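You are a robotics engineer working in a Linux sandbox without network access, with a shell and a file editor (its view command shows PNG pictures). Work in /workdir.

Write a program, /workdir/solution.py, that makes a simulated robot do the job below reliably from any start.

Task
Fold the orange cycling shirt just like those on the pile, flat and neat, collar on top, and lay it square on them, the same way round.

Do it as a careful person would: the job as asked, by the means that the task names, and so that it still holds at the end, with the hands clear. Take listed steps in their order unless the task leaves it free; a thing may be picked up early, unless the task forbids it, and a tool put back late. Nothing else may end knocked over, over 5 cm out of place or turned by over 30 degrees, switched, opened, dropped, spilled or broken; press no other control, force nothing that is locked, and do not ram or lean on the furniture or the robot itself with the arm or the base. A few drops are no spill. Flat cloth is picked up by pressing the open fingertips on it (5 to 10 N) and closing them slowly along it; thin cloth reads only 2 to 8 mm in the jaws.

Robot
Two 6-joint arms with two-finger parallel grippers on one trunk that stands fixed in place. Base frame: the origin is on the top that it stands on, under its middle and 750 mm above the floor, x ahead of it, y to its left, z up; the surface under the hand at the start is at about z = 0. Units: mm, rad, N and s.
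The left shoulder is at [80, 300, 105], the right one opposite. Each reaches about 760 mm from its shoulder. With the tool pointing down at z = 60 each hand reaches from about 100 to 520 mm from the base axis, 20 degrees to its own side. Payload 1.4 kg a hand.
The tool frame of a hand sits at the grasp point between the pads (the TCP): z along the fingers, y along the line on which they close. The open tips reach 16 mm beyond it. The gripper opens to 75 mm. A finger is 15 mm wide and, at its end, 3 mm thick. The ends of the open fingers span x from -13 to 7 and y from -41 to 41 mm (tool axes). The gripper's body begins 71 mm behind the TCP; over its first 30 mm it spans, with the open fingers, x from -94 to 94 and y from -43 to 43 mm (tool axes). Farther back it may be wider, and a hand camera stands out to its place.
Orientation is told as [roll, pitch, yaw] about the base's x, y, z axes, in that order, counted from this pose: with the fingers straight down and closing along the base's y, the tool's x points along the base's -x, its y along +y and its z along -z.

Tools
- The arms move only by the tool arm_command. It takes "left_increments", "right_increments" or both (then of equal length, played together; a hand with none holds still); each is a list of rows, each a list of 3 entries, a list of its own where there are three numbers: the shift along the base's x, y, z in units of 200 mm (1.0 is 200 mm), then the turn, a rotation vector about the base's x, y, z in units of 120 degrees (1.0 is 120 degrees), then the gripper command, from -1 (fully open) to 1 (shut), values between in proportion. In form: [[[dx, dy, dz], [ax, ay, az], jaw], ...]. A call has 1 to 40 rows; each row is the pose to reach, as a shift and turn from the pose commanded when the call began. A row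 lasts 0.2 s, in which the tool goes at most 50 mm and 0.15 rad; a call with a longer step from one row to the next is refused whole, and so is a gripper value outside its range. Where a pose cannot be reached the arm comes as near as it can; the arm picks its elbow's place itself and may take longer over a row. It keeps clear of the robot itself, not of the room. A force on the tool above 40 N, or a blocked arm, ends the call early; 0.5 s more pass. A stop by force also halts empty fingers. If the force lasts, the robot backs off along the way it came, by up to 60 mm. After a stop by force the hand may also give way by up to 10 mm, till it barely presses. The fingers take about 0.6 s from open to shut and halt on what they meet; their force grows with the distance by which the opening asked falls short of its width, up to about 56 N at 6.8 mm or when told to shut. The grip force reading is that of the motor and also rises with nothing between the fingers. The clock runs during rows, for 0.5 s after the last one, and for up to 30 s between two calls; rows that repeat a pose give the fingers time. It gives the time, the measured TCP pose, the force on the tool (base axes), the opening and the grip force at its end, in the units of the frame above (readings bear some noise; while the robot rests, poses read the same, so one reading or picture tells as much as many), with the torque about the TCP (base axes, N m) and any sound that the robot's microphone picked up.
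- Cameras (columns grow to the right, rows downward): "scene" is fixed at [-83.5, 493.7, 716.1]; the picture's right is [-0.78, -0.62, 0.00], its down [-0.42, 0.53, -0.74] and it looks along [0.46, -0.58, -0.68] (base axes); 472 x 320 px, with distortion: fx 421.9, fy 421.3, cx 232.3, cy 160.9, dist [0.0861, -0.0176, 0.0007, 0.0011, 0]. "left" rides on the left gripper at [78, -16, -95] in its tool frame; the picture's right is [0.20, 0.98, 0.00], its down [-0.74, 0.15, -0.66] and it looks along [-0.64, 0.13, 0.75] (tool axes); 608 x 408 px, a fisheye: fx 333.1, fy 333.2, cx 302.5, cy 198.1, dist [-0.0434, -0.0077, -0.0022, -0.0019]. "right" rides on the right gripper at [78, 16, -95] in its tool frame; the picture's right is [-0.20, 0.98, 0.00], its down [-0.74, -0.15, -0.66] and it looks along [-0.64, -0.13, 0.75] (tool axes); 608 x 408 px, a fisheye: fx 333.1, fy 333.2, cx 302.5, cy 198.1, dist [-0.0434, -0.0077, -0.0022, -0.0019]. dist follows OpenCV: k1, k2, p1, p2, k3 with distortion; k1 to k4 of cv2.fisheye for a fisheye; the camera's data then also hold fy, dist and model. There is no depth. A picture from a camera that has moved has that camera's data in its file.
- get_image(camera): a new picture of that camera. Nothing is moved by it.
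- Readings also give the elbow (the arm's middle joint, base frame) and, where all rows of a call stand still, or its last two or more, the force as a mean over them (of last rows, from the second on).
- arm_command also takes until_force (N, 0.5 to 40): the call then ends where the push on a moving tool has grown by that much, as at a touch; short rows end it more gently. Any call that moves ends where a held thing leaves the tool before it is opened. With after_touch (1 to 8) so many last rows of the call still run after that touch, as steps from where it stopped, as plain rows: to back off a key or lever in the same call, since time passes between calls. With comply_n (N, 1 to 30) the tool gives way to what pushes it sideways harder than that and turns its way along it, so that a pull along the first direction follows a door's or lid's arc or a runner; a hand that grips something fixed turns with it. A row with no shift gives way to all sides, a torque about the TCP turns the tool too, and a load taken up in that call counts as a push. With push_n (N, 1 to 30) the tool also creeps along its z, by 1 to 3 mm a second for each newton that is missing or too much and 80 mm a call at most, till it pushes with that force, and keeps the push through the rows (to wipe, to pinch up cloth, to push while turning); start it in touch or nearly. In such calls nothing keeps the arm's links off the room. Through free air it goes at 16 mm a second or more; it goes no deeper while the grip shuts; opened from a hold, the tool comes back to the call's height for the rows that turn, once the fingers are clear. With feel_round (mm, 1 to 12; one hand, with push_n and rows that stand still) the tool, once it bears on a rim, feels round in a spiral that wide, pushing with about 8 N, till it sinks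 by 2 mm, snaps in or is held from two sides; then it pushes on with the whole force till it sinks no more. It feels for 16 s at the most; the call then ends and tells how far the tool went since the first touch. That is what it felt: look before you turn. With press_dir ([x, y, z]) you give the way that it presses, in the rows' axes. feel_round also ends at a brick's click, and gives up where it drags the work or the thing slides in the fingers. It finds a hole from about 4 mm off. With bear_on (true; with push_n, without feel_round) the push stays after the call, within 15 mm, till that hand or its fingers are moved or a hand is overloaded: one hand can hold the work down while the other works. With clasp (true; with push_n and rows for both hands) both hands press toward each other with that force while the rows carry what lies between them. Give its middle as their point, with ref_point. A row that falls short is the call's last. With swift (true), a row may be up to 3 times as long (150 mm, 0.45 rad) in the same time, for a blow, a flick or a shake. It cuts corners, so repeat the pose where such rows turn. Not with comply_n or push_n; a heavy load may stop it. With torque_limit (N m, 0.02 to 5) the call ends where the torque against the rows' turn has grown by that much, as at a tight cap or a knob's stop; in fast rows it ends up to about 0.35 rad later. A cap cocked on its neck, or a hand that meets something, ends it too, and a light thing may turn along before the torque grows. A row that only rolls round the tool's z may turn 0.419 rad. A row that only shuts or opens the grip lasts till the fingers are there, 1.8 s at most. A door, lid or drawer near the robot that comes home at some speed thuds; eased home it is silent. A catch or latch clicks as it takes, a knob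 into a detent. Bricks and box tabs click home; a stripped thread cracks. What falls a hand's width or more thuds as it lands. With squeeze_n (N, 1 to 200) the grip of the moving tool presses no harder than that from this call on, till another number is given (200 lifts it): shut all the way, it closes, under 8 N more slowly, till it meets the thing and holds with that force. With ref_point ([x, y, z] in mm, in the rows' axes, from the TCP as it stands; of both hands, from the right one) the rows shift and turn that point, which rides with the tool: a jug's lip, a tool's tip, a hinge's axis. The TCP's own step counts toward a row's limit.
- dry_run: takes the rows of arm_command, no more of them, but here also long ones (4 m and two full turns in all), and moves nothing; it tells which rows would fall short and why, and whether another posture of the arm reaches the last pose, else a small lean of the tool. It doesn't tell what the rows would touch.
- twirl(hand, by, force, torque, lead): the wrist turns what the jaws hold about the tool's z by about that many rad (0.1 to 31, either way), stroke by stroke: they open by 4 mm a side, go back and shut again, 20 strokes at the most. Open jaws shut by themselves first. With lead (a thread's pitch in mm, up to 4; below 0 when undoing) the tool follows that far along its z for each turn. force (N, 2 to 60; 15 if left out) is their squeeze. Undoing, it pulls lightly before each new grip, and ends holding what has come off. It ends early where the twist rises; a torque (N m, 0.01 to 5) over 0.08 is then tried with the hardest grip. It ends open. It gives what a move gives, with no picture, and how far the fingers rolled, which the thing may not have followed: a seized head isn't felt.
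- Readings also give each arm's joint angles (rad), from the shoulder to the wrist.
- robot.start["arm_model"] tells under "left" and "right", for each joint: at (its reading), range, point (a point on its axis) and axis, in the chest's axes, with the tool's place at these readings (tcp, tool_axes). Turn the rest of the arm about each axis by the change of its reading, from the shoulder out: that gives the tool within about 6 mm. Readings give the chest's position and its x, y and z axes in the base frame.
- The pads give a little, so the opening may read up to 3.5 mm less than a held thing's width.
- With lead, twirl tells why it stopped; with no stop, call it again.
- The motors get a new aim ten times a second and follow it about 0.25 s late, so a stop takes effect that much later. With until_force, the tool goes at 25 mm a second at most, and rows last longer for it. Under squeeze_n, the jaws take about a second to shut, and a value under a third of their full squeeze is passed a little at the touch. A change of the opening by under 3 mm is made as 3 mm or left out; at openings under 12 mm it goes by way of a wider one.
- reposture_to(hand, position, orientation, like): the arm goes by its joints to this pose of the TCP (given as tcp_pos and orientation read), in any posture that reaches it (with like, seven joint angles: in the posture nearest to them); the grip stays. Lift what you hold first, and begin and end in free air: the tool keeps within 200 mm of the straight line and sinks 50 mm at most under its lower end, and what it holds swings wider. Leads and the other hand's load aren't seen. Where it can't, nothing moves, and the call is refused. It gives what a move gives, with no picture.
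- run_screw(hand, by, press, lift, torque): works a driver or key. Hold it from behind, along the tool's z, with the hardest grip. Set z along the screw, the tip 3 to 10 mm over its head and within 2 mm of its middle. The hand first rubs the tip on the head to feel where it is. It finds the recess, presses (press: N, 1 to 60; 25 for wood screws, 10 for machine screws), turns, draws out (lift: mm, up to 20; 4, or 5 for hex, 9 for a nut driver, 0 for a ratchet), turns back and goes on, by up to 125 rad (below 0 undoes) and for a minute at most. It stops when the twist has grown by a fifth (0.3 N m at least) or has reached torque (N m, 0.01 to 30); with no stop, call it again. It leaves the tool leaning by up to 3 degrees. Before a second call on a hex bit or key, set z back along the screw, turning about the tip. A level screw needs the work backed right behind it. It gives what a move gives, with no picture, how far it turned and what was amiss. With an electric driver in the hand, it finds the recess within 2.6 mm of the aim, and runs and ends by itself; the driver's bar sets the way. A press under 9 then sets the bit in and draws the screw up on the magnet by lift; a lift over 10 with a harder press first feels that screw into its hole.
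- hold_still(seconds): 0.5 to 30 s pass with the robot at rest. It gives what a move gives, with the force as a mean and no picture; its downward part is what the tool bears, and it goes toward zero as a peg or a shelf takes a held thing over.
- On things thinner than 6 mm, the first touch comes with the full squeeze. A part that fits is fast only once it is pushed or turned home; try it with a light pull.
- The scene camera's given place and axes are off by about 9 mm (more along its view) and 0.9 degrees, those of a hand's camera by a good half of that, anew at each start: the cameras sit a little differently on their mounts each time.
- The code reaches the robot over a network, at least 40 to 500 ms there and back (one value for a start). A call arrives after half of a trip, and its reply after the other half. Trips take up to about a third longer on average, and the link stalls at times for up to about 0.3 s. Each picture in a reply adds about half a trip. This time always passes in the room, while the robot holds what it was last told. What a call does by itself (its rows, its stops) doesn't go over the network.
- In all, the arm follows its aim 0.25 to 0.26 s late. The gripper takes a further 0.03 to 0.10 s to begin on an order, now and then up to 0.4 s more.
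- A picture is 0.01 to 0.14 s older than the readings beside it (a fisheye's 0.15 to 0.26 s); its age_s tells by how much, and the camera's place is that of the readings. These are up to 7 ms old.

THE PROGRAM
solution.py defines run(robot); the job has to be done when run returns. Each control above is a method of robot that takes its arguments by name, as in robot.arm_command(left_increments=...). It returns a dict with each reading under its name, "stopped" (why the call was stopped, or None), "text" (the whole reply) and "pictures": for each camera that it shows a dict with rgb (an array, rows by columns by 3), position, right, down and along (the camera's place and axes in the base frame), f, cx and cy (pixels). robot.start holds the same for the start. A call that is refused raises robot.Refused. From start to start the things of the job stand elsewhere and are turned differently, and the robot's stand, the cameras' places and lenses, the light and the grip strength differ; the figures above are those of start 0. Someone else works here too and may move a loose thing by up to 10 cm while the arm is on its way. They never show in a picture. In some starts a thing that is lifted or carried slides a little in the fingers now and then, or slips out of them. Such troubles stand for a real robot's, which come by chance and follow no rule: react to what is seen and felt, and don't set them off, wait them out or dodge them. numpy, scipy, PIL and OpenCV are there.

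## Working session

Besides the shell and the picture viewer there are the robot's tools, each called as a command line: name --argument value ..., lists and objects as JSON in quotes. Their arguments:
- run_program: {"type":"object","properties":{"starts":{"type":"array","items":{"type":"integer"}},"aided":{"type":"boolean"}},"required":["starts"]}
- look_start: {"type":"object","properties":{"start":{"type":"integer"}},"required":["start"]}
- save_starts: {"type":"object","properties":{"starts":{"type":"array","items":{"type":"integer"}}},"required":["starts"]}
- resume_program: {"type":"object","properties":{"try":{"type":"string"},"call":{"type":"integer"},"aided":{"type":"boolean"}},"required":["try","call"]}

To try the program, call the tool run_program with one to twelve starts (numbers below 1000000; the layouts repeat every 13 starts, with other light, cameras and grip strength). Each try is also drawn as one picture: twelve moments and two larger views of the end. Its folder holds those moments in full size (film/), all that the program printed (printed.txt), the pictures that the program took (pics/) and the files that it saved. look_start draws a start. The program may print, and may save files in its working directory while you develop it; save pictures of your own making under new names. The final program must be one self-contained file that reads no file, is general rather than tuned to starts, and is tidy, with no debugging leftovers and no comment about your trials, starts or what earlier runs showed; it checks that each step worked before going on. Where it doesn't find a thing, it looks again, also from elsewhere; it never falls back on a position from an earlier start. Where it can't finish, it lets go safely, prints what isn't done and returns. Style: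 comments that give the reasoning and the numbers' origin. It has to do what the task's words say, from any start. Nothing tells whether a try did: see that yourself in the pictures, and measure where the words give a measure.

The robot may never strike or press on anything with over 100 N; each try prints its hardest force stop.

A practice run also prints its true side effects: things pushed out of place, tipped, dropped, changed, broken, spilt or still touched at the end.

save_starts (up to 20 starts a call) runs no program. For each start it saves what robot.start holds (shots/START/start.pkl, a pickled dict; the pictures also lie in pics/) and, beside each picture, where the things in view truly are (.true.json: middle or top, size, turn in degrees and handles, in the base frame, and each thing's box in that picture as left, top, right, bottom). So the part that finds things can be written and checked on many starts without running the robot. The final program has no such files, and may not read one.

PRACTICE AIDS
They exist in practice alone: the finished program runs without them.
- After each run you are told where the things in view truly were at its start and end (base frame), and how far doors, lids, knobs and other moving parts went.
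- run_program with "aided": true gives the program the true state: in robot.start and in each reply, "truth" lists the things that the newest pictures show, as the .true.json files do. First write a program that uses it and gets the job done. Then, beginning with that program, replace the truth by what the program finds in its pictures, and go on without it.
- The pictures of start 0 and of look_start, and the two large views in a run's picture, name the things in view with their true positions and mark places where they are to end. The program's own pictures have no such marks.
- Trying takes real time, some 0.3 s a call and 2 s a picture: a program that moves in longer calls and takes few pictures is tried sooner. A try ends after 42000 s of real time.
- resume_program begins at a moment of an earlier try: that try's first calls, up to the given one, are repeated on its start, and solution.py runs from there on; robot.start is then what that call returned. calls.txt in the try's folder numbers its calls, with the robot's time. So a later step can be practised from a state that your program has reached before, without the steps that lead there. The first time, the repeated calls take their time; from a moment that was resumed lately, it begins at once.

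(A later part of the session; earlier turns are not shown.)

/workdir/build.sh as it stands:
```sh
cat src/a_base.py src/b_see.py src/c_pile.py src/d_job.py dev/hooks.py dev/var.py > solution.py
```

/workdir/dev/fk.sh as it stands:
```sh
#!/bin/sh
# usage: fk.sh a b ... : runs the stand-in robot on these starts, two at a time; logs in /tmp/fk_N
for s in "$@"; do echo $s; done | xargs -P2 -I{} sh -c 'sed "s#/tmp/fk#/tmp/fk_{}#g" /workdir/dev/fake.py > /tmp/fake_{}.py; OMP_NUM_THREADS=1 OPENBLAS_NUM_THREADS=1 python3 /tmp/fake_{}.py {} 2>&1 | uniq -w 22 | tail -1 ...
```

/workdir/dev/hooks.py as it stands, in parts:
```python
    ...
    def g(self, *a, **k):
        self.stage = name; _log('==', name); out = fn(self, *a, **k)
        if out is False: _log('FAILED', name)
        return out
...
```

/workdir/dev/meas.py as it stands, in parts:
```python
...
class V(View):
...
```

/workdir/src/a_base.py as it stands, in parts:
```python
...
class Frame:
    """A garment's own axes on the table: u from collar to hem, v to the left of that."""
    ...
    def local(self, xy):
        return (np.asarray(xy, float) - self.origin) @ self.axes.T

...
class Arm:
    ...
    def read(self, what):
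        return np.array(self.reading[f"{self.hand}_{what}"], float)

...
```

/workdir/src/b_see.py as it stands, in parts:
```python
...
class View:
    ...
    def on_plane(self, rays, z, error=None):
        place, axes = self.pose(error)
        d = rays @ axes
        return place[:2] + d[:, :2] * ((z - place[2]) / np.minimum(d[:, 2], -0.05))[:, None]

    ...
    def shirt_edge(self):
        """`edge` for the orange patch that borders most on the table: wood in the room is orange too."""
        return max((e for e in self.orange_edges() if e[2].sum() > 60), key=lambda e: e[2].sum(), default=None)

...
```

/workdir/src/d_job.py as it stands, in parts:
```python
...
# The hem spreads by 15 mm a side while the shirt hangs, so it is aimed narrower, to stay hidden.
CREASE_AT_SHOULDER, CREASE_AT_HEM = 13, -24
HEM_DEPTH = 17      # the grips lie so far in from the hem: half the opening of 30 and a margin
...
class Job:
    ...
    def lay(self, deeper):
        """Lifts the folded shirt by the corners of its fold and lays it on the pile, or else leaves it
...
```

View /workdir/dev/m.png

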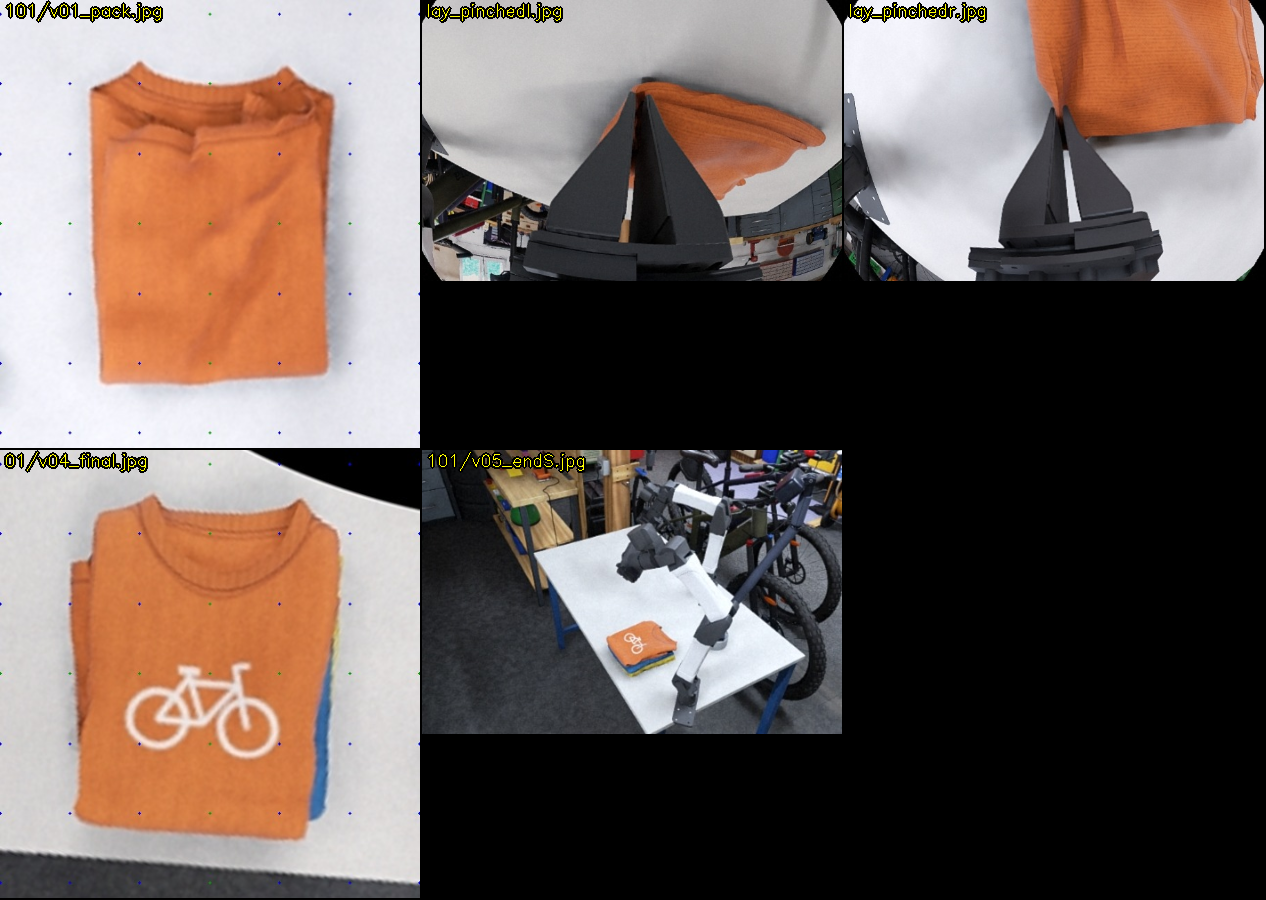

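```bash
cd /workdir; cat dev/skew.py; awk '/== fold_in_half/{c++} /== slide/{if(c)exit} c>=1' runs/031_start101/log.txt | cut -c1-190 | head -70
```

```text
import glob,re,sys,numpy as np
exec(open('/workdir/dev/meas.py').read().split("if __name__")[0])
rows=[]
def collar(l):
    top=l[l[:,0]<l[:,0].min()+45]; m=(top[:,1].min()+top[:,1].max())/2
    lo=top[(top[:,1]<m-15)&(top[:,1]>m-75)]; hi=top[(top[:,1]>m+15)&(top[:,1]<m+75)]
    return lo[lo[:,0].argmin()],hi[hi[:,0].argmin()]
for r in sys.argv[1].split(','):
  for d in sorted(glob.glob(f'/workdir/runs/{r}_start*'),key=lambda d:int(d.split('start')[1])%13):
    L=open(d+'/log.txt').read(); s=int(d.split('start')[1])
    if 'MISFIT' not in L: continue
    pre=L[:L.index('MISFIT')]; head=pre[:pre.rindex('== lay')]; lay=pre[len(head):]
    vs=[v for v in pickle.load(open(d+'/views.pkl','rb')) if v['tag']=='packet']; v=vs[len(re.findall('PACKET',head))-1]
    view=V(v); e=view.shirt_edge(); F=Frame(v['origin'],v['angle']); p=F.local(view.on_plane(e[0][e[1]],9))
    g=re.findall(r'PLANDETAIL \[([^\]]+)\] \[([^\]]+)\]',lay)[0]; G=F.local(np.array([x.split() for x in g],float)[:,:2])
    G=G[np.argsort(G[:,1])]; B=Frame(G.mean(0),bearing(G[1]-G[0])-np.pi/2)
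    a,b=collar(p); c=B.local((a+b)/2); sh=B.local(p[p[:,0]<p[:,0].min()+70]); shm=(sh[:,1].min()+sh[:,1].max())/2
    def tips(txt): 
        t=re.findall(r't=\S+ ([lr]) n=\d+ tip \[([^\]]+)\]',txt)[-2:]
        return np.array([x[1].split() for x in t],float)
    shut=tips('\n'.join(lay[:lay.index('GAP lay')].split('\n')[:-3])); fr=tips(lay[:lay.index('BARE')]) if 'BARE' in lay else np.zeros((2,3))
    ip=np.array([x.split() for x in re.findall(r'INPLACE \w+ \d+ \[([^\]]+)\]',lay)],float)
    res=B.local(F.local(shut[:,:2]-(ip if len(ip)==2 else 0)))   # where the shut tips were, less the seen shift
    LL=[x for x in lay[:lay.index('GAP lay')].split('\n') if ' tip ' in x]; tch=tips('\n'.join(LL[:-4])); rt=B.local(F.local(tch[:,:2]-(ip if len(ip)==2 else 0)))
    l=measure(d); fa,fb=collar(l); fc=(fa+fb)/2; fold=l[l[:,0]>80]; fv=(fold[:,1].min()+fold[:,1].max())/2
    top=l[l[:,0]<-60]; fsm=(top[:,1].min()+top[:,1].max())/2
    gaps_=[float(x) for x in re.findall(r'GAP lay (\S+) (\S+)',lay)[0]]
    row=[np.degrees(B.angle),-c[1],-shm,res[0,0]-res[1,0],shut[0,2]-shut[1,2],fr[0,2]-fr[1,2],gaps_[0]-gaps_[1],fc[1],fsm,fv,np.degrees(bearing(fb-fa))-90]
    rows.append(row+[rt[0,0]-rt[1,0],tch[0,2]-tch[1,2],res[:,1].mean(),int(r)]); print(r,s,'L%2d'%(s%13),'skew %5.1f collar %4.0f shoulders %4.0f | du %4.0f ztouch %4.0f zfront %3.0f dgap %4.1f | final collar %4.0f sh %4.0f fold %4.0f ang %4.1f'%tuple(row), 'w %.0f'%np.linalg.norm(a-b))
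R=np.array(rows); np.save('/tmp/skew.npy',R); np.set_printoptions(precision=2,suppress=True,linewidth=150); print(np.corrcoef(R.T)[7:]); print(R.mean(0),R.std(0))
== fold_in_half
STRIP [ 142.79 -285.13] 33.62 [414.2    5.65] 0.02 62.0 100
  PLANDETAIL [449.  -0.   2.] [ 522. -101.    2.] sep 124 gap 30 9 8 -12/ -0 cam 1.0   2/  2 cam 0.7 [ 0.7  0.9  0.9  1.1  1.5 -0.3] [0.3 0.9 0.9 1.3 1.5 2. ]
  PLANDETAIL [456.  -3.  24.] [ 529. -103.   24.] sep 124 gap 27 9 8 -12/  2 cam 1.0   2/  4 cam 0.7 [ 0.7  0.9  0.8  1.2  1.6 -0.3] [0.3 0.9 0.9 1.3 1.5 2. ]
  PLANDETAIL [536.  51.  22.] [610. -49.  22.] sep 124 gap 33 9 14 -22/ -0 cam 0.9   3/ 22 cam 0.8 [ 0.5  1.   0.8  1.1  1.4 -0.5] [0.3 1.  0.7 1.  1.4 2. ]
  PLANDETAIL [504.  29.  48.] [577. -71.  48.] sep 124 gap 33 9 14 -22/ -5 cam 0.9   5/ 17 cam 0.8 [ 0.5  0.9  0.8  1.1  1.3 -0.4] [0.3 1.  0.7 1.2 1.4 1.9]
  PLANDETAIL [438. -14.  92.] [ 510. -115.   92.] sep 124 gap 29 11 14 -22/-10 cam 0.9  10/  9 cam 0.9 [ 0.6  0.8  0.9  1.2  1.3 -0.3] [0.2 0.8 0.8 1.4 1.3 1.5]
  PLANDETAIL [356. -69. 108.] [ 427. -171.  108.] sep 124 gap 24 11 14 -18/-13 cam 1.0  16/  3 cam 1.0 [ 0.8  0.7  0.9  1.3  1.3 -0.1] [0.1 0.6 1.1 1.5 1.3 1. ]
  PLANDETAIL [ 274. -123.   78.] [ 344. -226.   78.] sep 124 gap 24 11 14 -12/-15 cam 1.0  13/ -5 cam 0.9 [1.  0.8 0.8 1.3 1.3 0.1] [0.1 0.4 1.6 1.4 1.4 0.6]
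  PLANDETAIL [ 231. -152.   45.] [ 300. -255.   45.] sep 124 gap 25 11 14 -10/-10 cam 1.0  12/ -6 cam 0.8 [1.1 0.9 0.8 1.2 1.4 0.2] [0.  0.3 1.8 1.2 1.4 0.4]
  PLANDETAIL [ 208. -167.   18.] [ 277. -270.   18.] sep 124 gap 25 9 14  -9/ -6 cam 1.0  11/ -4 cam 0.7 [1.2 0.9 0.8 1.2 1.5 0.2] [-0.   0.2  2.   1.1  1.5  0.2]
PLAN lr 13.4
 t=119.8 r n=5 tip [ 513. -106.   95.] err [ -8.  -6. -16.] lean 9 hd -5 F [-3.6 -0.2 -2.7] gap 29.9 q [0.3 0.8 0.9 1.4 1.5 1.9] sw  
 t=121.9 l n=6 tip [444.  -1. 110.] err [-5. -1. -2.] lean 20 hd 35 F [-3.3  2.7 -2.1] gap 29.9 q [ 0.7  0.7  0.8  1.2  1.5 -0.3] sw  
 t=123.2 l n=2 tip [446.   1.  60.] err [-3.  1.  3.] lean 16 hd 35 F [ 1.  -1.7  1.2] gap 29.9 q [ 0.7  0.8  0.9  1.2  1.5 -0.3]   
 t=123.2 r n=2 tip [ 520. -105.   64.] err [-2. -4.  7.] lean 6 hd -6 F [2.4 1.2 1.2] gap 29.9 q [0.3 0.9 0.8 1.4 1.5 2. ]   
INPLACE left 106 [ 2.69 -1.93] 1.05
INPLACE right 81 [-6.86 -2.03] 0.92
 t=125.8 l n=1 tip [452.  -3.  40.] err [-2. -0.  5.] lean 17 hd 35 F [ 3.7 -3.8  1.5] gap 29.9 q [ 0.7  0.8  1.   1.1  1.5 -0.3]   
 t=125.8 r n=1 tip [ 515. -101.   40.] err [-2. -3.  6.] lean 4 hd -6 F [ 2.2  0.9 -0.2] gap 29.9 q [0.3 0.9 0.9 1.4 1.5 2. ]   
 t=127.8 l n=5 tip [454.  -5.   7.] err [-0. -1.  7.] lean 16 hd 35 F [ 0.1 -0.6  0.8] gap 29.9 q [ 0.7  0.8  1.   1.   1.5 -0.3]   
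 t=127.8 r n=5 tip [521. -99.  13.] err [ 4. -1. 15.] lean 4 hd -5 F [1.5 0.5 2.6] gap 29.9 q [0.3 0.9 0.9 1.3 1.5 2. ]   
 t=132.3 l n=17 tip [445.  -4.  -2.] err [ 12. -15.  28.] lean 15 hd 35 F [-2.3  0.5  6.8] gap 3.6 q [ 0.7  0.8  1.1  1.   1.5 -0.3]   
 t=132.3 r n=17 tip [ 510. -101.   10.] err [ 9. 11. 37.] lean 3 hd -5 F [-6.7 -2.   6.5] gap 1.9 q [0.3 0.9 0.9 1.4 1.5 2. ]   
 t=134.2 l n=5 tip [450.  -5.  15.] err [ -3.  -2. -10.] lean 15 hd 35 F [-0.5  0.  -1. ] gap 3.6 q [ 0.7  0.8  1.   1.1  1.5 -0.3]   
 t=134.2 r n=5 tip [515. -99.  22.] err [-1.  0. -4.] lean 3 hd -5 F [-4.3 -0.8 -0.7] gap 1.9 q [0.3 0.9 0.8 1.4 1.5 2. ]   
GAP fold_in_half 3.6 1.9
APART 23.42 3
APART 28.57 2
 t=136.9 l n=8 tip [540.  49.  24.] err [-2. -0.  3.] lean 23 hd 35 F [ 2.5 -1.5  0.8] gap 3.6 q [ 0.5  0.9  0.8  1.   1.4 -0.5]   
 t=136.9 r n=8 tip [604. -48.  32.] err [-1. -1. 10.] lean 22 hd -6 F [-7.9 -2.3 -1.3] gap 1.7 q [0.3 1.  0.7 1.1 1.4 2. ]   
 t=140.3 l n=13 tip [ 275. -122.   80.] err [1. 1. 2.] lean 20 hd 34 F [-4.3  5.4 -2.3] gap 3.6 q [1.  0.8 0.9 1.3 1.3 0.1]   
 t=140.3 r n=13 tip [ 346. -225.   84.] err [2. 1. 5.] lean 15 hd 59 F [2.8 1.  0.5] gap 1.5 q [0.1 0.4 1.5 1.4 1.4 0.6]   
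TRAILED [94, 78] 151 [ 5.44  8.81 -0.03  2.71  1.96 -1.5   1.95]
 t=143.8 l n=7 tip [ 212. -151.   22.] err [2. 2. 5.] lean 9 hd 33 F [-1.2  3.9  0.2] gap 3.6 q [1.2 0.9 0.9 1.2 1.5 0.2]   
 t=143.8 r n=7 tip [ 275. -259.   22.] err [3. 2. 5.] lean 13 hd 76 F [4.2 0.3 0.6] gap 1.5 q [0.  0.2 2.  1.1 1.4 0.3]   
 t=145.9 l n=5 tip [ 180. -172.   27.] err [ 1.  1. -5.] lean 11 hd 33 F [-1.6  4.6 -2.3] gap 17.9 q [1.3 0.9 0.8 1.2 1.5 0.3]   
 t=145.9 r n=5 tip [ 239. -280.   34.] err [-1.  1.  2.] lean 14 hd 76 F [-0.5 -0.7 -1.2] gap 17.9 q [-0.   0.1  2.1  1.2  1.5  0.2]   
 t=147.7 l n=4 tip [ 173. -161.  110.] err [ 3. -1. -9.] lean 16 hd 32 F [ 0.   2.1 -1.8] gap 17.9 q [1.3 0.8 0.8 1.3 1.5 0.3]   
 t=147.7 r n=4 tip [ 249. -293.  121.] err [1. 2. 1.] lean 9 hd 76 F [-1.4  0.3 -0.7] gap 17.9 q [-0.1 -0.   1.9  1.5  1.5  0.1]   
 t=150.1 l n=8 tip [330. 437. 218.] err [ 8. -4. -2.] lean 26 hd 118 F [2.3 0.1 1.8] gap 17.9 q [-0.5 -0.1  1.5  1.3  1.6  0. ] sw  
 t=152.2 r n=6 tip [ 366. -197.  452.] err [ 0. -1.  7.] lean 54 hd -23 F [ 0.  -0.3 -3. ] gap 0.0 q [ 0.  -0.1  0.9  1.5  1.3  1.9] sw  
NOTCH 16.1 3.96
PACKET right [ 301. -164.] 35.9 228.0 169.0
 t=154.7 r n=6 tip [ 352. -360.  229.] err [1. 2. 9.] lean 26 hd 78 F [0.4 1.1 1.8] gap 0.0 q [-0.2 -0.1  1.5  1.3  1.6  0. ] sw  
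 t=156.8 l n=6 tip [356. 164. 453.] err [-2. -2.  0.] lean 56 hd -162 F [ 1.   1.2 -2.7] gap 0.0 q [ 0.1 -0.1  0.9  1.4  1.3  1.9] sw  
PILE [275. 134.] 47.5 225.0 180.0 42.0
LAYSTRAIN [59.3]
GOAL [ 390 -120] 25.0 21.92
```

```bash
cd /workdir; cat > dev/skew2.py <<'EOF'
import glob,re,sys,numpy as np
exec(open('/workdir/dev/meas.py').read().split("if __name__")[0])
EAR={89:10,90:12,91:3,92:0,93:-15,94:0,95:13,96:20,97:15,98:-9,99:0,76:12,77:18,78:5,79:12,80:-10,81:-6,82:-2,83:18,84:-4,86:6,87:-3,88:-25,64:4,65:0,66:-3,67:-4,68:0,69:-7,70:15,71:6,72:0,73:0,74:0,75:-6}
def collar(l):
    top=l[l[:,0]<l[:,0].min()+45]; m=(top[:,1].min()+top[:,1].max())/2
    lo=top[(top[:,1]<m-15)&(top[:,1]>m-75)]; hi=top[(top[:,1]>m+15)&(top[:,1]<m+75)]
    return lo[lo[:,0].argmin()],hi[hi[:,0].argmin()]
rows=[]
for r in sys.argv[1].split(','):
  for d in sorted(glob.glob(f'/workdir/runs/{r}_start*'),key=lambda d:int(d.split('start')[1])%13):
    L=open(d+'/log.txt').read(); s=int(d.split('start')[1])
    if 'MISFIT' not in L: continue
    pre=L[:L.index('MISFIT')]; head=pre[:pre.rindex('== lay')]
    vs=[v for v in pickle.load(open(d+'/views.pkl','rb')) if v['tag']=='packet'][:len(re.findall('PACKET',head))]
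    out=[]
    for v in (vs[0],vs[-1]):
        view=V(v); e=view.shirt_edge(); F=Frame(v['origin'],v['angle']); p=F.local(view.on_plane(e[0][e[1]],9))
        a,b=collar(p); f=p[(p[:,0]>85)&(abs(p[:,1])<62)]; k=np.polyfit(f[:,1],f[:,0],1)[0]
        sh=p[(p[:,0]<-65)]; fo=p[(p[:,0]>70)&(p[:,0]<95)]; mid=lambda x:(x[:,1].min()+x[:,1].max())/2
        out.append((np.degrees(k),np.degrees((b[0]-a[0])/(b[1]-a[1])),(a[1]+b[1])/2))
    (k0,c0,m0),(k1,c1,m1)=out
    h=L[L.rindex('== fold_in_half'):]; g=[float(x) for x in re.findall(r'GAP fold_in_half (\S+) (\S+)',h)[0]]
    tr=re.findall(r'TRAILED \[.*?\] \d+ \[([^\]]+)\]',h); tr=np.array(tr[0].split(),float) if tr else np.zeros(7)
    st=re.findall(r'STRIP \[.*?\] (\S+) \[([^\]]+)\] (\S+)',h)[0]
    hd=[float(x) for x in re.findall(r'hd (\S+)',h[:h.index('GAP fold')])[-2:]]; ask=[((x-float(st[0]))+90)%180-90 for x in hd]
    row=[EAR.get(s,0),k0,k1,c0,c1,m1,k1-c1,g[0]-g[1],tr[1],np.degrees(tr[2]),tr[3]-tr[5],float(st[1].split()[1]),np.degrees(float(st[2])),ask[0],ask[1]]
    rows.append(row); print(r,s,'L%2d'%(s%13),'ear %3d fold %5.1f %5.1f collarline %5.1f %5.1f collar v %4.0f | delta %5.1f | dgap %4.1f trail v %4.0f ang %4.1f du %4.1f | hem v %4.0f ang %4.1f | askew %3.0f %3.0f'%tuple(row))
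R=np.array(rows); np.save('/tmp/skew2.npy',R); np.set_printoptions(precision=2,suppress=True,linewidth=170); print(np.corrcoef(R.T)[[0,2,6]]); print(R.mean(0)); print(R.std(0))
EOF
python3 dev/skew2.py 023,030,031
```

```text
023 65 L 0 ear   0 fold   2.6   2.8 collarline  -1.7   0.9 collar v    6 | delta   1.9 | dgap -0.5 trail v    2 ang -2.9 du  3.0 | hem v    2 ang  1.1 | askew  31  -1
023 66 L 1 ear  -3 fold   1.1   0.7 collarline   1.4  -1.3 collar v    1 | delta   1.9 | dgap  0.6 trail v   19 ang -1.1 du  0.9 | hem v   -0 ang  1.1 | askew   9  -3
023 67 L 2 ear  -4 fold   5.1   5.9 collarline   4.9   5.3 collar v   11 | delta   0.6 | dgap -2.7 trail v  -28 ang  5.2 du  6.5 | hem v    2 ang  0.6 | askew  -2   1
023 68 L 3 ear   0 fold  -1.8  -1.9 collarline   2.7   1.1 collar v    5 | delta  -3.0 | dgap -0.5 trail v   -5 ang  0.6 du -3.4 | hem v   11 ang  2.9 | askew   7 -12
023 69 L 4 ear  -7 fold  -1.0   0.1 collarline   0.1   1.3 collar v    2 | delta  -1.2 | dgap  1.5 trail v   -3 ang -1.1 du -2.3 | hem v   19 ang  5.2 | askew   5 -41
023 70 L 5 ear  15 fold   0.7  -0.2 collarline  -0.9  -1.7 collar v    1 | delta   1.6 | dgap -0.7 trail v   -7 ang -0.6 du -0.9 | hem v   12 ang  3.4 | askew   4 -41
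023 71 L 6 ear   6 fold  -0.2  -0.8 collarline  -0.1  -2.2 collar v   -0 | delta   1.4 | dgap -0.5 trail v   -5 ang  0.6 du -3.1 | hem v   19 ang  4.0 | askew   4 -41
023 72 L 7 ear   0 fold  -0.2  -0.4 collarline   0.6   0.6 collar v    2 | delta  -1.0 | dgap -0.6 trail v    9 ang -1.1 du -6.7 | hem v   -3 ang -0.6 | askew   0   2
023 73 L 8 ear   0 fold   0.6   1.0 collarline  -1.0   1.3 collar v    2 | delta  -0.3 | dgap -1.6 trail v  -10 ang -1.1 du  2.6 | hem v    2 ang  0.6 | askew  -0  -9
023 74 L 9 ear   0 fold  -1.4  -1.4 collarline   0.4  -0.2 collar v    1 | delta  -1.2 | dgap  0.4 trail v   18 ang -1.1 du -2.3 | hem v   -8 ang -2.9 | askew   3 -15
023 75 L10 ear  -6 fold  -1.9  -0.9 collarline   0.4  -0.3 collar v    4 | delta  -0.6 | dgap -0.4 trail v   -4 ang -1.1 du  0.1 | hem v   10 ang  2.9 | askew   6 -37
023 64 L12 ear   4 fold  -1.6  -2.8 collarline  -0.1  -0.0 collar v    1 | delta  -2.8 | dgap  1.0 trail v   -6 ang  1.1 du -5.1 | hem v   13 ang  2.3 | askew   2 -36
030 78 L 0 ear   5 fold   1.4   1.5 collarline  -0.2  -0.2 collar v    1 | delta   1.6 | dgap -0.8 trail v    9 ang -3.4 du -0.9 | hem v   -2 ang  0.0 | askew  22  -1
030 79 L 1 ear  12 fold  -3.5  -2.6 collarline   2.0   2.5 collar v    6 | delta  -5.0 | dgap  1.8 trail v    9 ang -0.6 du  4.5 | hem v   -1 ang  0.0 | askew  -1 -13
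030 80 L 2 ear -10 fold   4.1   3.8 collarline   1.5   0.8 collar v    3 | delta   3.0 | dgap -0.9 trail v    3 ang -2.3 du -0.6 | hem v   16 ang  3.4 | askew   2   4
030 81 L 3 ear  -6 fold  -2.9  -3.2 collarline   1.8   0.3 collar v   -3 | delta  -3.6 | dgap  0.5 trail v    3 ang -0.0 du -5.9 | hem v   -2 ang -0.6 | askew  -0 -29
030 82 L 4 ear  -2 fold  -1.9  -0.3 collarline  -1.4   0.2 collar v    2 | delta  -0.5 | dgap  0.5 trail v  -14 ang  1.7 du -2.5 | hem v    4 ang  1.1 | askew   1 -44
030 83 L 5 ear  18 fold   1.2  -0.1 collarline   0.1  -1.5 collar v    2 | delta   1.4 | dgap -0.2 trail v  -12 ang  1.1 du -2.0 | hem v   15 ang  2.9 | askew   3 -38
030 84 L 6 ear  -4 fold  -0.1   1.2 collarline  -0.1   0.9 collar v    1 | delta   0.3 | dgap  0.4 trail v   -8 ang  1.1 du -4.9 | hem v   15 ang  3.4 | askew   3 -36
030 86 L 8 ear   6 fold  -0.1  -0.3 collarline  -0.7  -0.3 collar v   -1 | delta   0.0 | dgap -0.7 trail v   -9 ang -2.3 du  0.9 | hem v   23 ang  6.9 | askew   5  -3
030 87 L 9 ear  -3 fold  -0.9  -0.0 collarline   0.8   0.7 collar v    4 | delta  -0.7 | dgap  1.9 trail v   30 ang -2.9 du -5.3 | hem v    0 ang  0.6 | askew   5 -12
030 88 L10 ear -25 fold  -1.4  -2.8 collarline  -1.0  -2.3 collar v   -5 | delta  -0.5 | dgap  0.0 trail v   -5 ang -1.7 du -4.6 | hem v   16 ang  4.0 | askew   6 -35
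030 76 L11 ear  12 fold  -0.9  -1.5 collarline  -0.6  -1.5 collar v    2 | delta  -0.0 | dgap  0.5 trail v   -3 ang  1.1 du  4.5 | hem v   12 ang  1.7 | askew   2 -35
030 77 L12 ear  18 fold  -1.0  -0.8 collarline   0.4  -0.5 collar v    4 | delta  -0.3 | dgap -0.7 trail v    7 ang -2.3 du -2.0 | hem v    1 ang  1.1 | askew   2 -41
031 91 L 0 ear   3 fold  -1.0  -0.3 collarline   0.3   1.2 collar v    1 | delta  -1.5 | dgap  0.2 trail v   15 ang -2.9 du -3.8 | hem v    4 ang -0.0 | askew  23  -1
031 92 L 1 ear   0 fold   2.0   1.0 collarline   0.8  -1.0 collar v    3 | delta   2.0 | dgap  0.8 trail v   24 ang -2.3 du  2.9 | hem v   10 ang  3.4 | askew  10   2
031 93 L 2 ear -15 fold  -1.1  -1.3 collarline  -0.1  -1.9 collar v   -2 | delta   0.6 | dgap  0.6 trail v   19 ang -4.0 du -3.5 | hem v   16 ang  5.2 | askew   4   3
031 94 L 3 ear   0 fold  -2.5  -2.0 collarline   0.7  -0.6 collar v    4 | delta  -1.5 | dgap  1.3 trail v    8 ang -1.7 du -2.3 | hem v   -0 ang -0.6 | askew   9 -16
031 95 L 4 ear  13 fold  -0.1   0.1 collarline  -1.9  -1.9 collar v   -3 | delta   2.0 | dgap  0.4 trail v  -16 ang -0.6 du -3.6 | hem v    6 ang  1.1 | askew   1 -41
031 96 L 5 ear  20 fold   0.4   3.0 collarline  -1.6   4.5 collar v    2 | delta  -1.6 | dgap  0.9 trail v   -6 ang -0.6 du  0.7 | hem v   10 ang  2.9 | askew   3 -37
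031 97 L 6 ear  15 fold  -2.0  -2.7 collarline  -0.9  -2.7 collar v   -3 | delta  -0.0 | dgap  0.5 trail v    9 ang -2.9 du -3.6 | hem v   12 ang  2.3 | askew   2 -38
031 98 L 7 ear  -9 fold   0.3  -0.1 collarline   3.3   1.0 collar v    4 | delta  -1.2 | dgap  0.8 trail v   32 ang -4.0 du -5.6 | hem v   13 ang  4.0 | askew   8   7
031 99 L 8 ear   0 fold   0.7   0.3 collarline  -0.9   0.2 collar v    1 | delta   0.1 | dgap -0.7 trail v  -14 ang  0.0 du  4.7 | hem v   26 ang  7.4 | askew   5  -1
031 89 L11 ear  10 fold  -6.2  -6.7 collarline   0.6   2.7 collar v    0 | delta  -9.4 | dgap  1.9 trail v   11 ang -8.6 du -5.2 | hem v    7 ang  1.7 | askew   2 -37
031 90 L12 ear  12 fold  -2.5  -3.1 collarline  -0.3  -0.6 collar v    1 | delta  -2.5 | dgap  1.2 trail v    1 ang -1.1 du -6.2 | hem v   10 ang  3.4 | askew   4 -37
[[ 1.   -0.13 -0.11 -0.28  0.01  0.06 -0.12  0.08 -0.17  0.05  0.14 -0.08 -0.14 -0.09 -0.4 ]
 [-0.11  0.93  1.    0.13  0.36  0.48  0.7  -0.58 -0.26  0.4   0.52 -0.01  0.05  0.21  0.41]
 [-0.12  0.8   0.7  -0.21 -0.42 -0.02  1.   -0.51 -0.14  0.3   0.3   0.17  0.19  0.24  0.21]]
[  2.14  -0.46  -0.43   0.26   0.14   1.64  -0.57   0.18   1.99  -1.2   -1.58   8.38   2.18   5.38 -20.39]
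[ 9.81  2.08  2.24  1.42  1.76  2.91  2.3   0.99 13.35  2.23  3.5   7.93  2.16  6.81 17.92]
```

```bash
cd /workdir; cat > dev/ear2.py <<'EOF'
import glob,re,sys,numpy as np
EAR={89:10,90:12,91:3,92:0,93:-15,94:0,95:13,96:20,97:15,98:-9,99:0,76:12,77:18,78:5,79:12,80:-10,81:-6,82:-2,83:18,84:-4,86:6,87:-3,88:-25,64:4,65:0,66:-3,67:-4,68:0,69:-7,70:15,71:6,72:0,73:0,74:0,75:-6}
rows=[]
ds=[d for r in sys.argv[1].split(',') for d in glob.glob(f'/workdir/runs/{r}_start*')]
for d in sorted(ds,key=lambda d:(int(d.split('start')[1])%13,d)):
    L=open(d+'/log.txt').read(); s=int(d.split('start')[1])
    if 'MISFIT' not in L: continue
    pre=L[:L.index('MISFIT')]; head=pre[:pre.rindex('== lay')]; lay=pre[len(head):]
    pile=[float(x) for x in re.findall(r'PILE \[\s*(\S+)\s+(\S+?)\s*\] (\S+)',head)[-1]]
    pk=[float(x) for x in re.findall(r'PACKET \w+ \[\s*(\S+)\s+(\S+?)\s*\] (\S+)',head)[-1]]
    P=np.array(re.findall(r'(-?\d+)/\s*(-?\d+) cam\s*\S+\s+(-?\d+)/\s*(-?\d+) cam',lay),float)
    tips=re.findall(r't=\S+ ([lr]) n=\d+ tip \[([^\]]+)\] err \[([^\]]+)\] lean (\d+) hd (\S+)',lay[:lay.index('BARE')])[-2:]
    hd=[(float(t[4])-pile[2]+90)%180-90 for t in tips]; z=[float(t[1].split()[2]) for t in tips]
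    sw=(pile[2]+180-pk[2]+180)%360-180
    row=[EAR[s],pile[2],sw,*P[0],*P[7],*P[9],*hd,z[0]-z[1]]; rows.append(row)
    print(d[-11:],'L%2d'%(s%13),'ear %3d pile %4.0f swing %4.0f | grip %3d/%3d %3d/%3d | down %3d/%3d %3d/%3d | mid %3d/%3d %3d/%3d | hd %3.0f %3.0f dz %3.0f'%tuple(row),pile[:2])
R=np.array(rows); np.set_printoptions(precision=2,suppress=True,linewidth=170); print(np.corrcoef(R.T)[0])
EOF
python3 dev/ear2.py 030,031
```

```text
030_start78 L 0 ear   5 pile   19 swing   24 | grip -21/  7  17/  7 | down -30/-18  36/ -8 | mid -33/  1  33/  5 | hd  -2   2 dz   3 [343.0, 79.0]
031_start91 L 0 ear   3 pile   19 swing   15 | grip -22/  7  19/  7 | down -29/-16  36/ -7 | mid -33/  1  33/  5 | hd  -1   2 dz   2 [339.0, 79.0]
030_start79 L 1 ear  12 pile  357 swing   -3 | grip -20/  7  21/  7 | down -29/-14  34/ -9 | mid -33/  2  33/  3 | hd -25   3 dz   0 [315.0, 77.0]
031_start92 L 1 ear   0 pile   17 swing   -4 | grip -25/  7  18/  7 | down -33/ -8  36/-10 | mid -33/  4  33/  5 | hd   0   3 dz   3 [374.0, 71.0]
030_start80 L 2 ear -10 pile  353 swing  -11 | grip -17/ -1  22/  7 | down -38/  6  33/ -8 | mid -33/  6  34/  4 | hd  -8   3 dz  -3 [384.0, 116.0]
031_start93 L 2 ear -15 pile  353 swing  -16 | grip -21/  7  20/  7 | down -34/ -1  33/ -8 | mid -33/  6  34/  4 | hd  30   3 dz   0 [386.0, 112.0]
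030_start81 L 3 ear  -6 pile   15 swing    9 | grip -20/  7  20/  7 | down -30/-15  35/ -9 | mid -33/  2  33/  5 | hd  -0   3 dz   2 [334.0, 66.0]
031_start94 L 3 ear   0 pile   20 swing   16 | grip -20/  7  20/  7 | down -27/ 17  35/ -9 | mid -27/  1  33/  5 | hd  18   2 dz   3 [314.0, 100.0]
030_start82 L 4 ear  -2 pile   40 swing   19 | grip -22/  7  17/  7 | down -34/  1  37/ -3 | mid -24/ 26  33/  8 | hd  -1   2 dz   1 [287.0, 124.0]
031_start95 L 4 ear  13 pile   41 swing   10 | grip -23/  7  16/  8 | down -34/  3  37/ -2 | mid -25/ 26  33/  8 | hd  -2   1 dz   2 [286.0, 122.0]
030_start83 L 5 ear  18 pile   49 swing   28 | grip -21/  7  20/  7 | down -34/  5  37/  5 | mid -31/ 17  33/ 11 | hd  -2   0 dz   4 [278.0, 107.0]
031_start96 L 5 ear  20 pile   48 swing   28 | grip -20/  7  20/  7 | down -34/  4  37/  3 | mid -32/ 14  33/ 10 | hd  -2  -0 dz   1 [281.0, 105.0]
030_start84 L 6 ear  -4 pile   48 swing   43 | grip -18/  7  18/  7 | down -34/  4  37/  6 | mid -31/ 18  33/ 11 | hd  -4  -0 dz   5 [278.0, 103.0]
031_start97 L 6 ear  15 pile   47 swing   26 | grip -21/  7  20/  7 | down -34/  5  37/  4 | mid -31/ 19  33/ 11 | hd  -2   1 dz   1 [279.0, 105.0]
031_start98 L 7 ear  -9 pile   21 swing   15 | grip -23/  7  20/  7 | down -27/-20  36/ -8 | mid -33/ -1  33/  5 | hd   0   2 dz   3 [327.0, 88.0]
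030_start86 L 8 ear   6 pile    3 swing   10 | grip -21/  7  22/  7 | down -30/-16  34/-10 | mid -33/  2  33/  4 | hd -19   1 dz   3 [319.0, 75.0]
031_start99 L 8 ear   0 pile    2 swing   -3 | grip -21/  7  20/  7 | down -30/-16  34/-10 | mid -33/  2  33/  3 | hd -16   3 dz   2 [320.0, 75.0]
030_start87 L 9 ear  -3 pile    5 swing   10 | grip -19/  7  20/  7 | down -31/-19  34/-10 | mid -33/  1  33/  4 | hd  -9   2 dz   3 [309.0, 54.0]
030_start88 L10 ear -25 pile   48 swing   13 | grip -27/  7  22/  8 | down -34/  5  37/  1 | mid -26/ 27  33/ 11 | hd  -2   1 dz   5 [280.0, 139.0]
030_start76 L11 ear  12 pile   42 swing    2 | grip -17/  7  17/  7 | down -35/ -4  37/ -2 | mid -30/ 17  33/  6 | hd  -1   3 dz  -1 [236.0, 104.0]
031_start89 L11 ear  10 pile   42 swing   17 | grip -18/  7  17/  7 | down -35/ -3  37/ -3 | mid -28/ 20  33/  5 | hd  -2   2 dz   1 [238.0, 104.0]
030_start77 L12 ear  18 pile   46 swing   19 | grip -20/  7  20/  8 | down -34/  5  37/  1 | mid -28/ 23  33/ 10 | hd  -1   1 dz  -1 [282.0, 124.0]
031_start90 L12 ear  12 pile   47 swing   31 | grip -20/  7  21/  8 | down -34/  3  37/  1 | mid -28/ 23  33/  9 | hd  -2   0 dz   1 [280.0, 123.0]
[ 1.   -0.2   0.37  0.33  0.25 -0.26  0.06 -0.1   0.13  0.42  0.38  0.08  0.24 -0.43  0.26 -0.28 -0.4  -0.25]
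```

```bash
cd /workdir; sed -i 's/^CREASE_AT_SHOULDER, CREASE_AT_HEM = 13, -24/CREASE_AT_SHOULDER, CREASE_AT_HEM = 16, -28/' src/d_job.py; sh build.sh; python3 -m py_compile solution.py; sh dev/fk.sh 0 4; tail -3 /tmp/fk_0/log.txt /tmp/fk_4/log.txt; sh build.sh; tail -3 solution.py | cut -c1-100
```

```text
start 0 sim 248 cpu 29.7 l1.9 l18.3 STEPS 9.88 9.88 STRIP [77.03  8.83] -5.2 [4.1508e+02 6.0000e-02] 0.0 81.43 80 lr15.3 TRAILED [78, 122] 200 [-0.52 -5.02  0.    0.    4.47  0.06  4.19] LAYSTRAIN [489.2] GOAL [ 400 -160] 0.0 32.66 r0.0 LAYSTRAIN [490.82] STEPS 490.82 26.6 GOAL [  3. 390.   2.] [305.21  75.71] 17.75 l16.1 LAYSTRAIN [0.] lr15.5 STEPS 449.96 27.67 GOAL [  1. 390.  -2.] [334.95 455.3 ] -26.85 l17.9
start 4 sim 210 cpu 34.5 r0.0 r3.1 STEPS 306.61 128.55 GOAL [310.  78.   0.  15.] [ 312.64 -402.7 ] 65.71 r0.0 STEPS 221.86 83.32 GOAL [120. 350. -20. -35.] [ 141.41 -276.55] 30.56 r0.0 STEPS 41.28 41.28 STRIP [ 138.73 -276.77] 30.6 [ 4.1477e+02 -6.0000e-02] 0.0 81.38 90 lr11.6 TRAILED [134, 73] 207 [-0.96  1.94 -0.01  0.03  0.62 -0.03 -0.23] LAYSTRAIN [47.21] GOAL [ 380 -110] 30.0 15.46 r0.0 LAYSTRAIN [47.13] lr19.8
NECKS=[[78.0, 8.0], [94.0, 34.0], [71.0, 1.0], [94.0, 2.0], [301.0, -393.0], [268.0, -405.0], [293.0
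SNAP=dict(); SCENE=()
VARIANTS={}
tail: option used in invalid context -- 3
```

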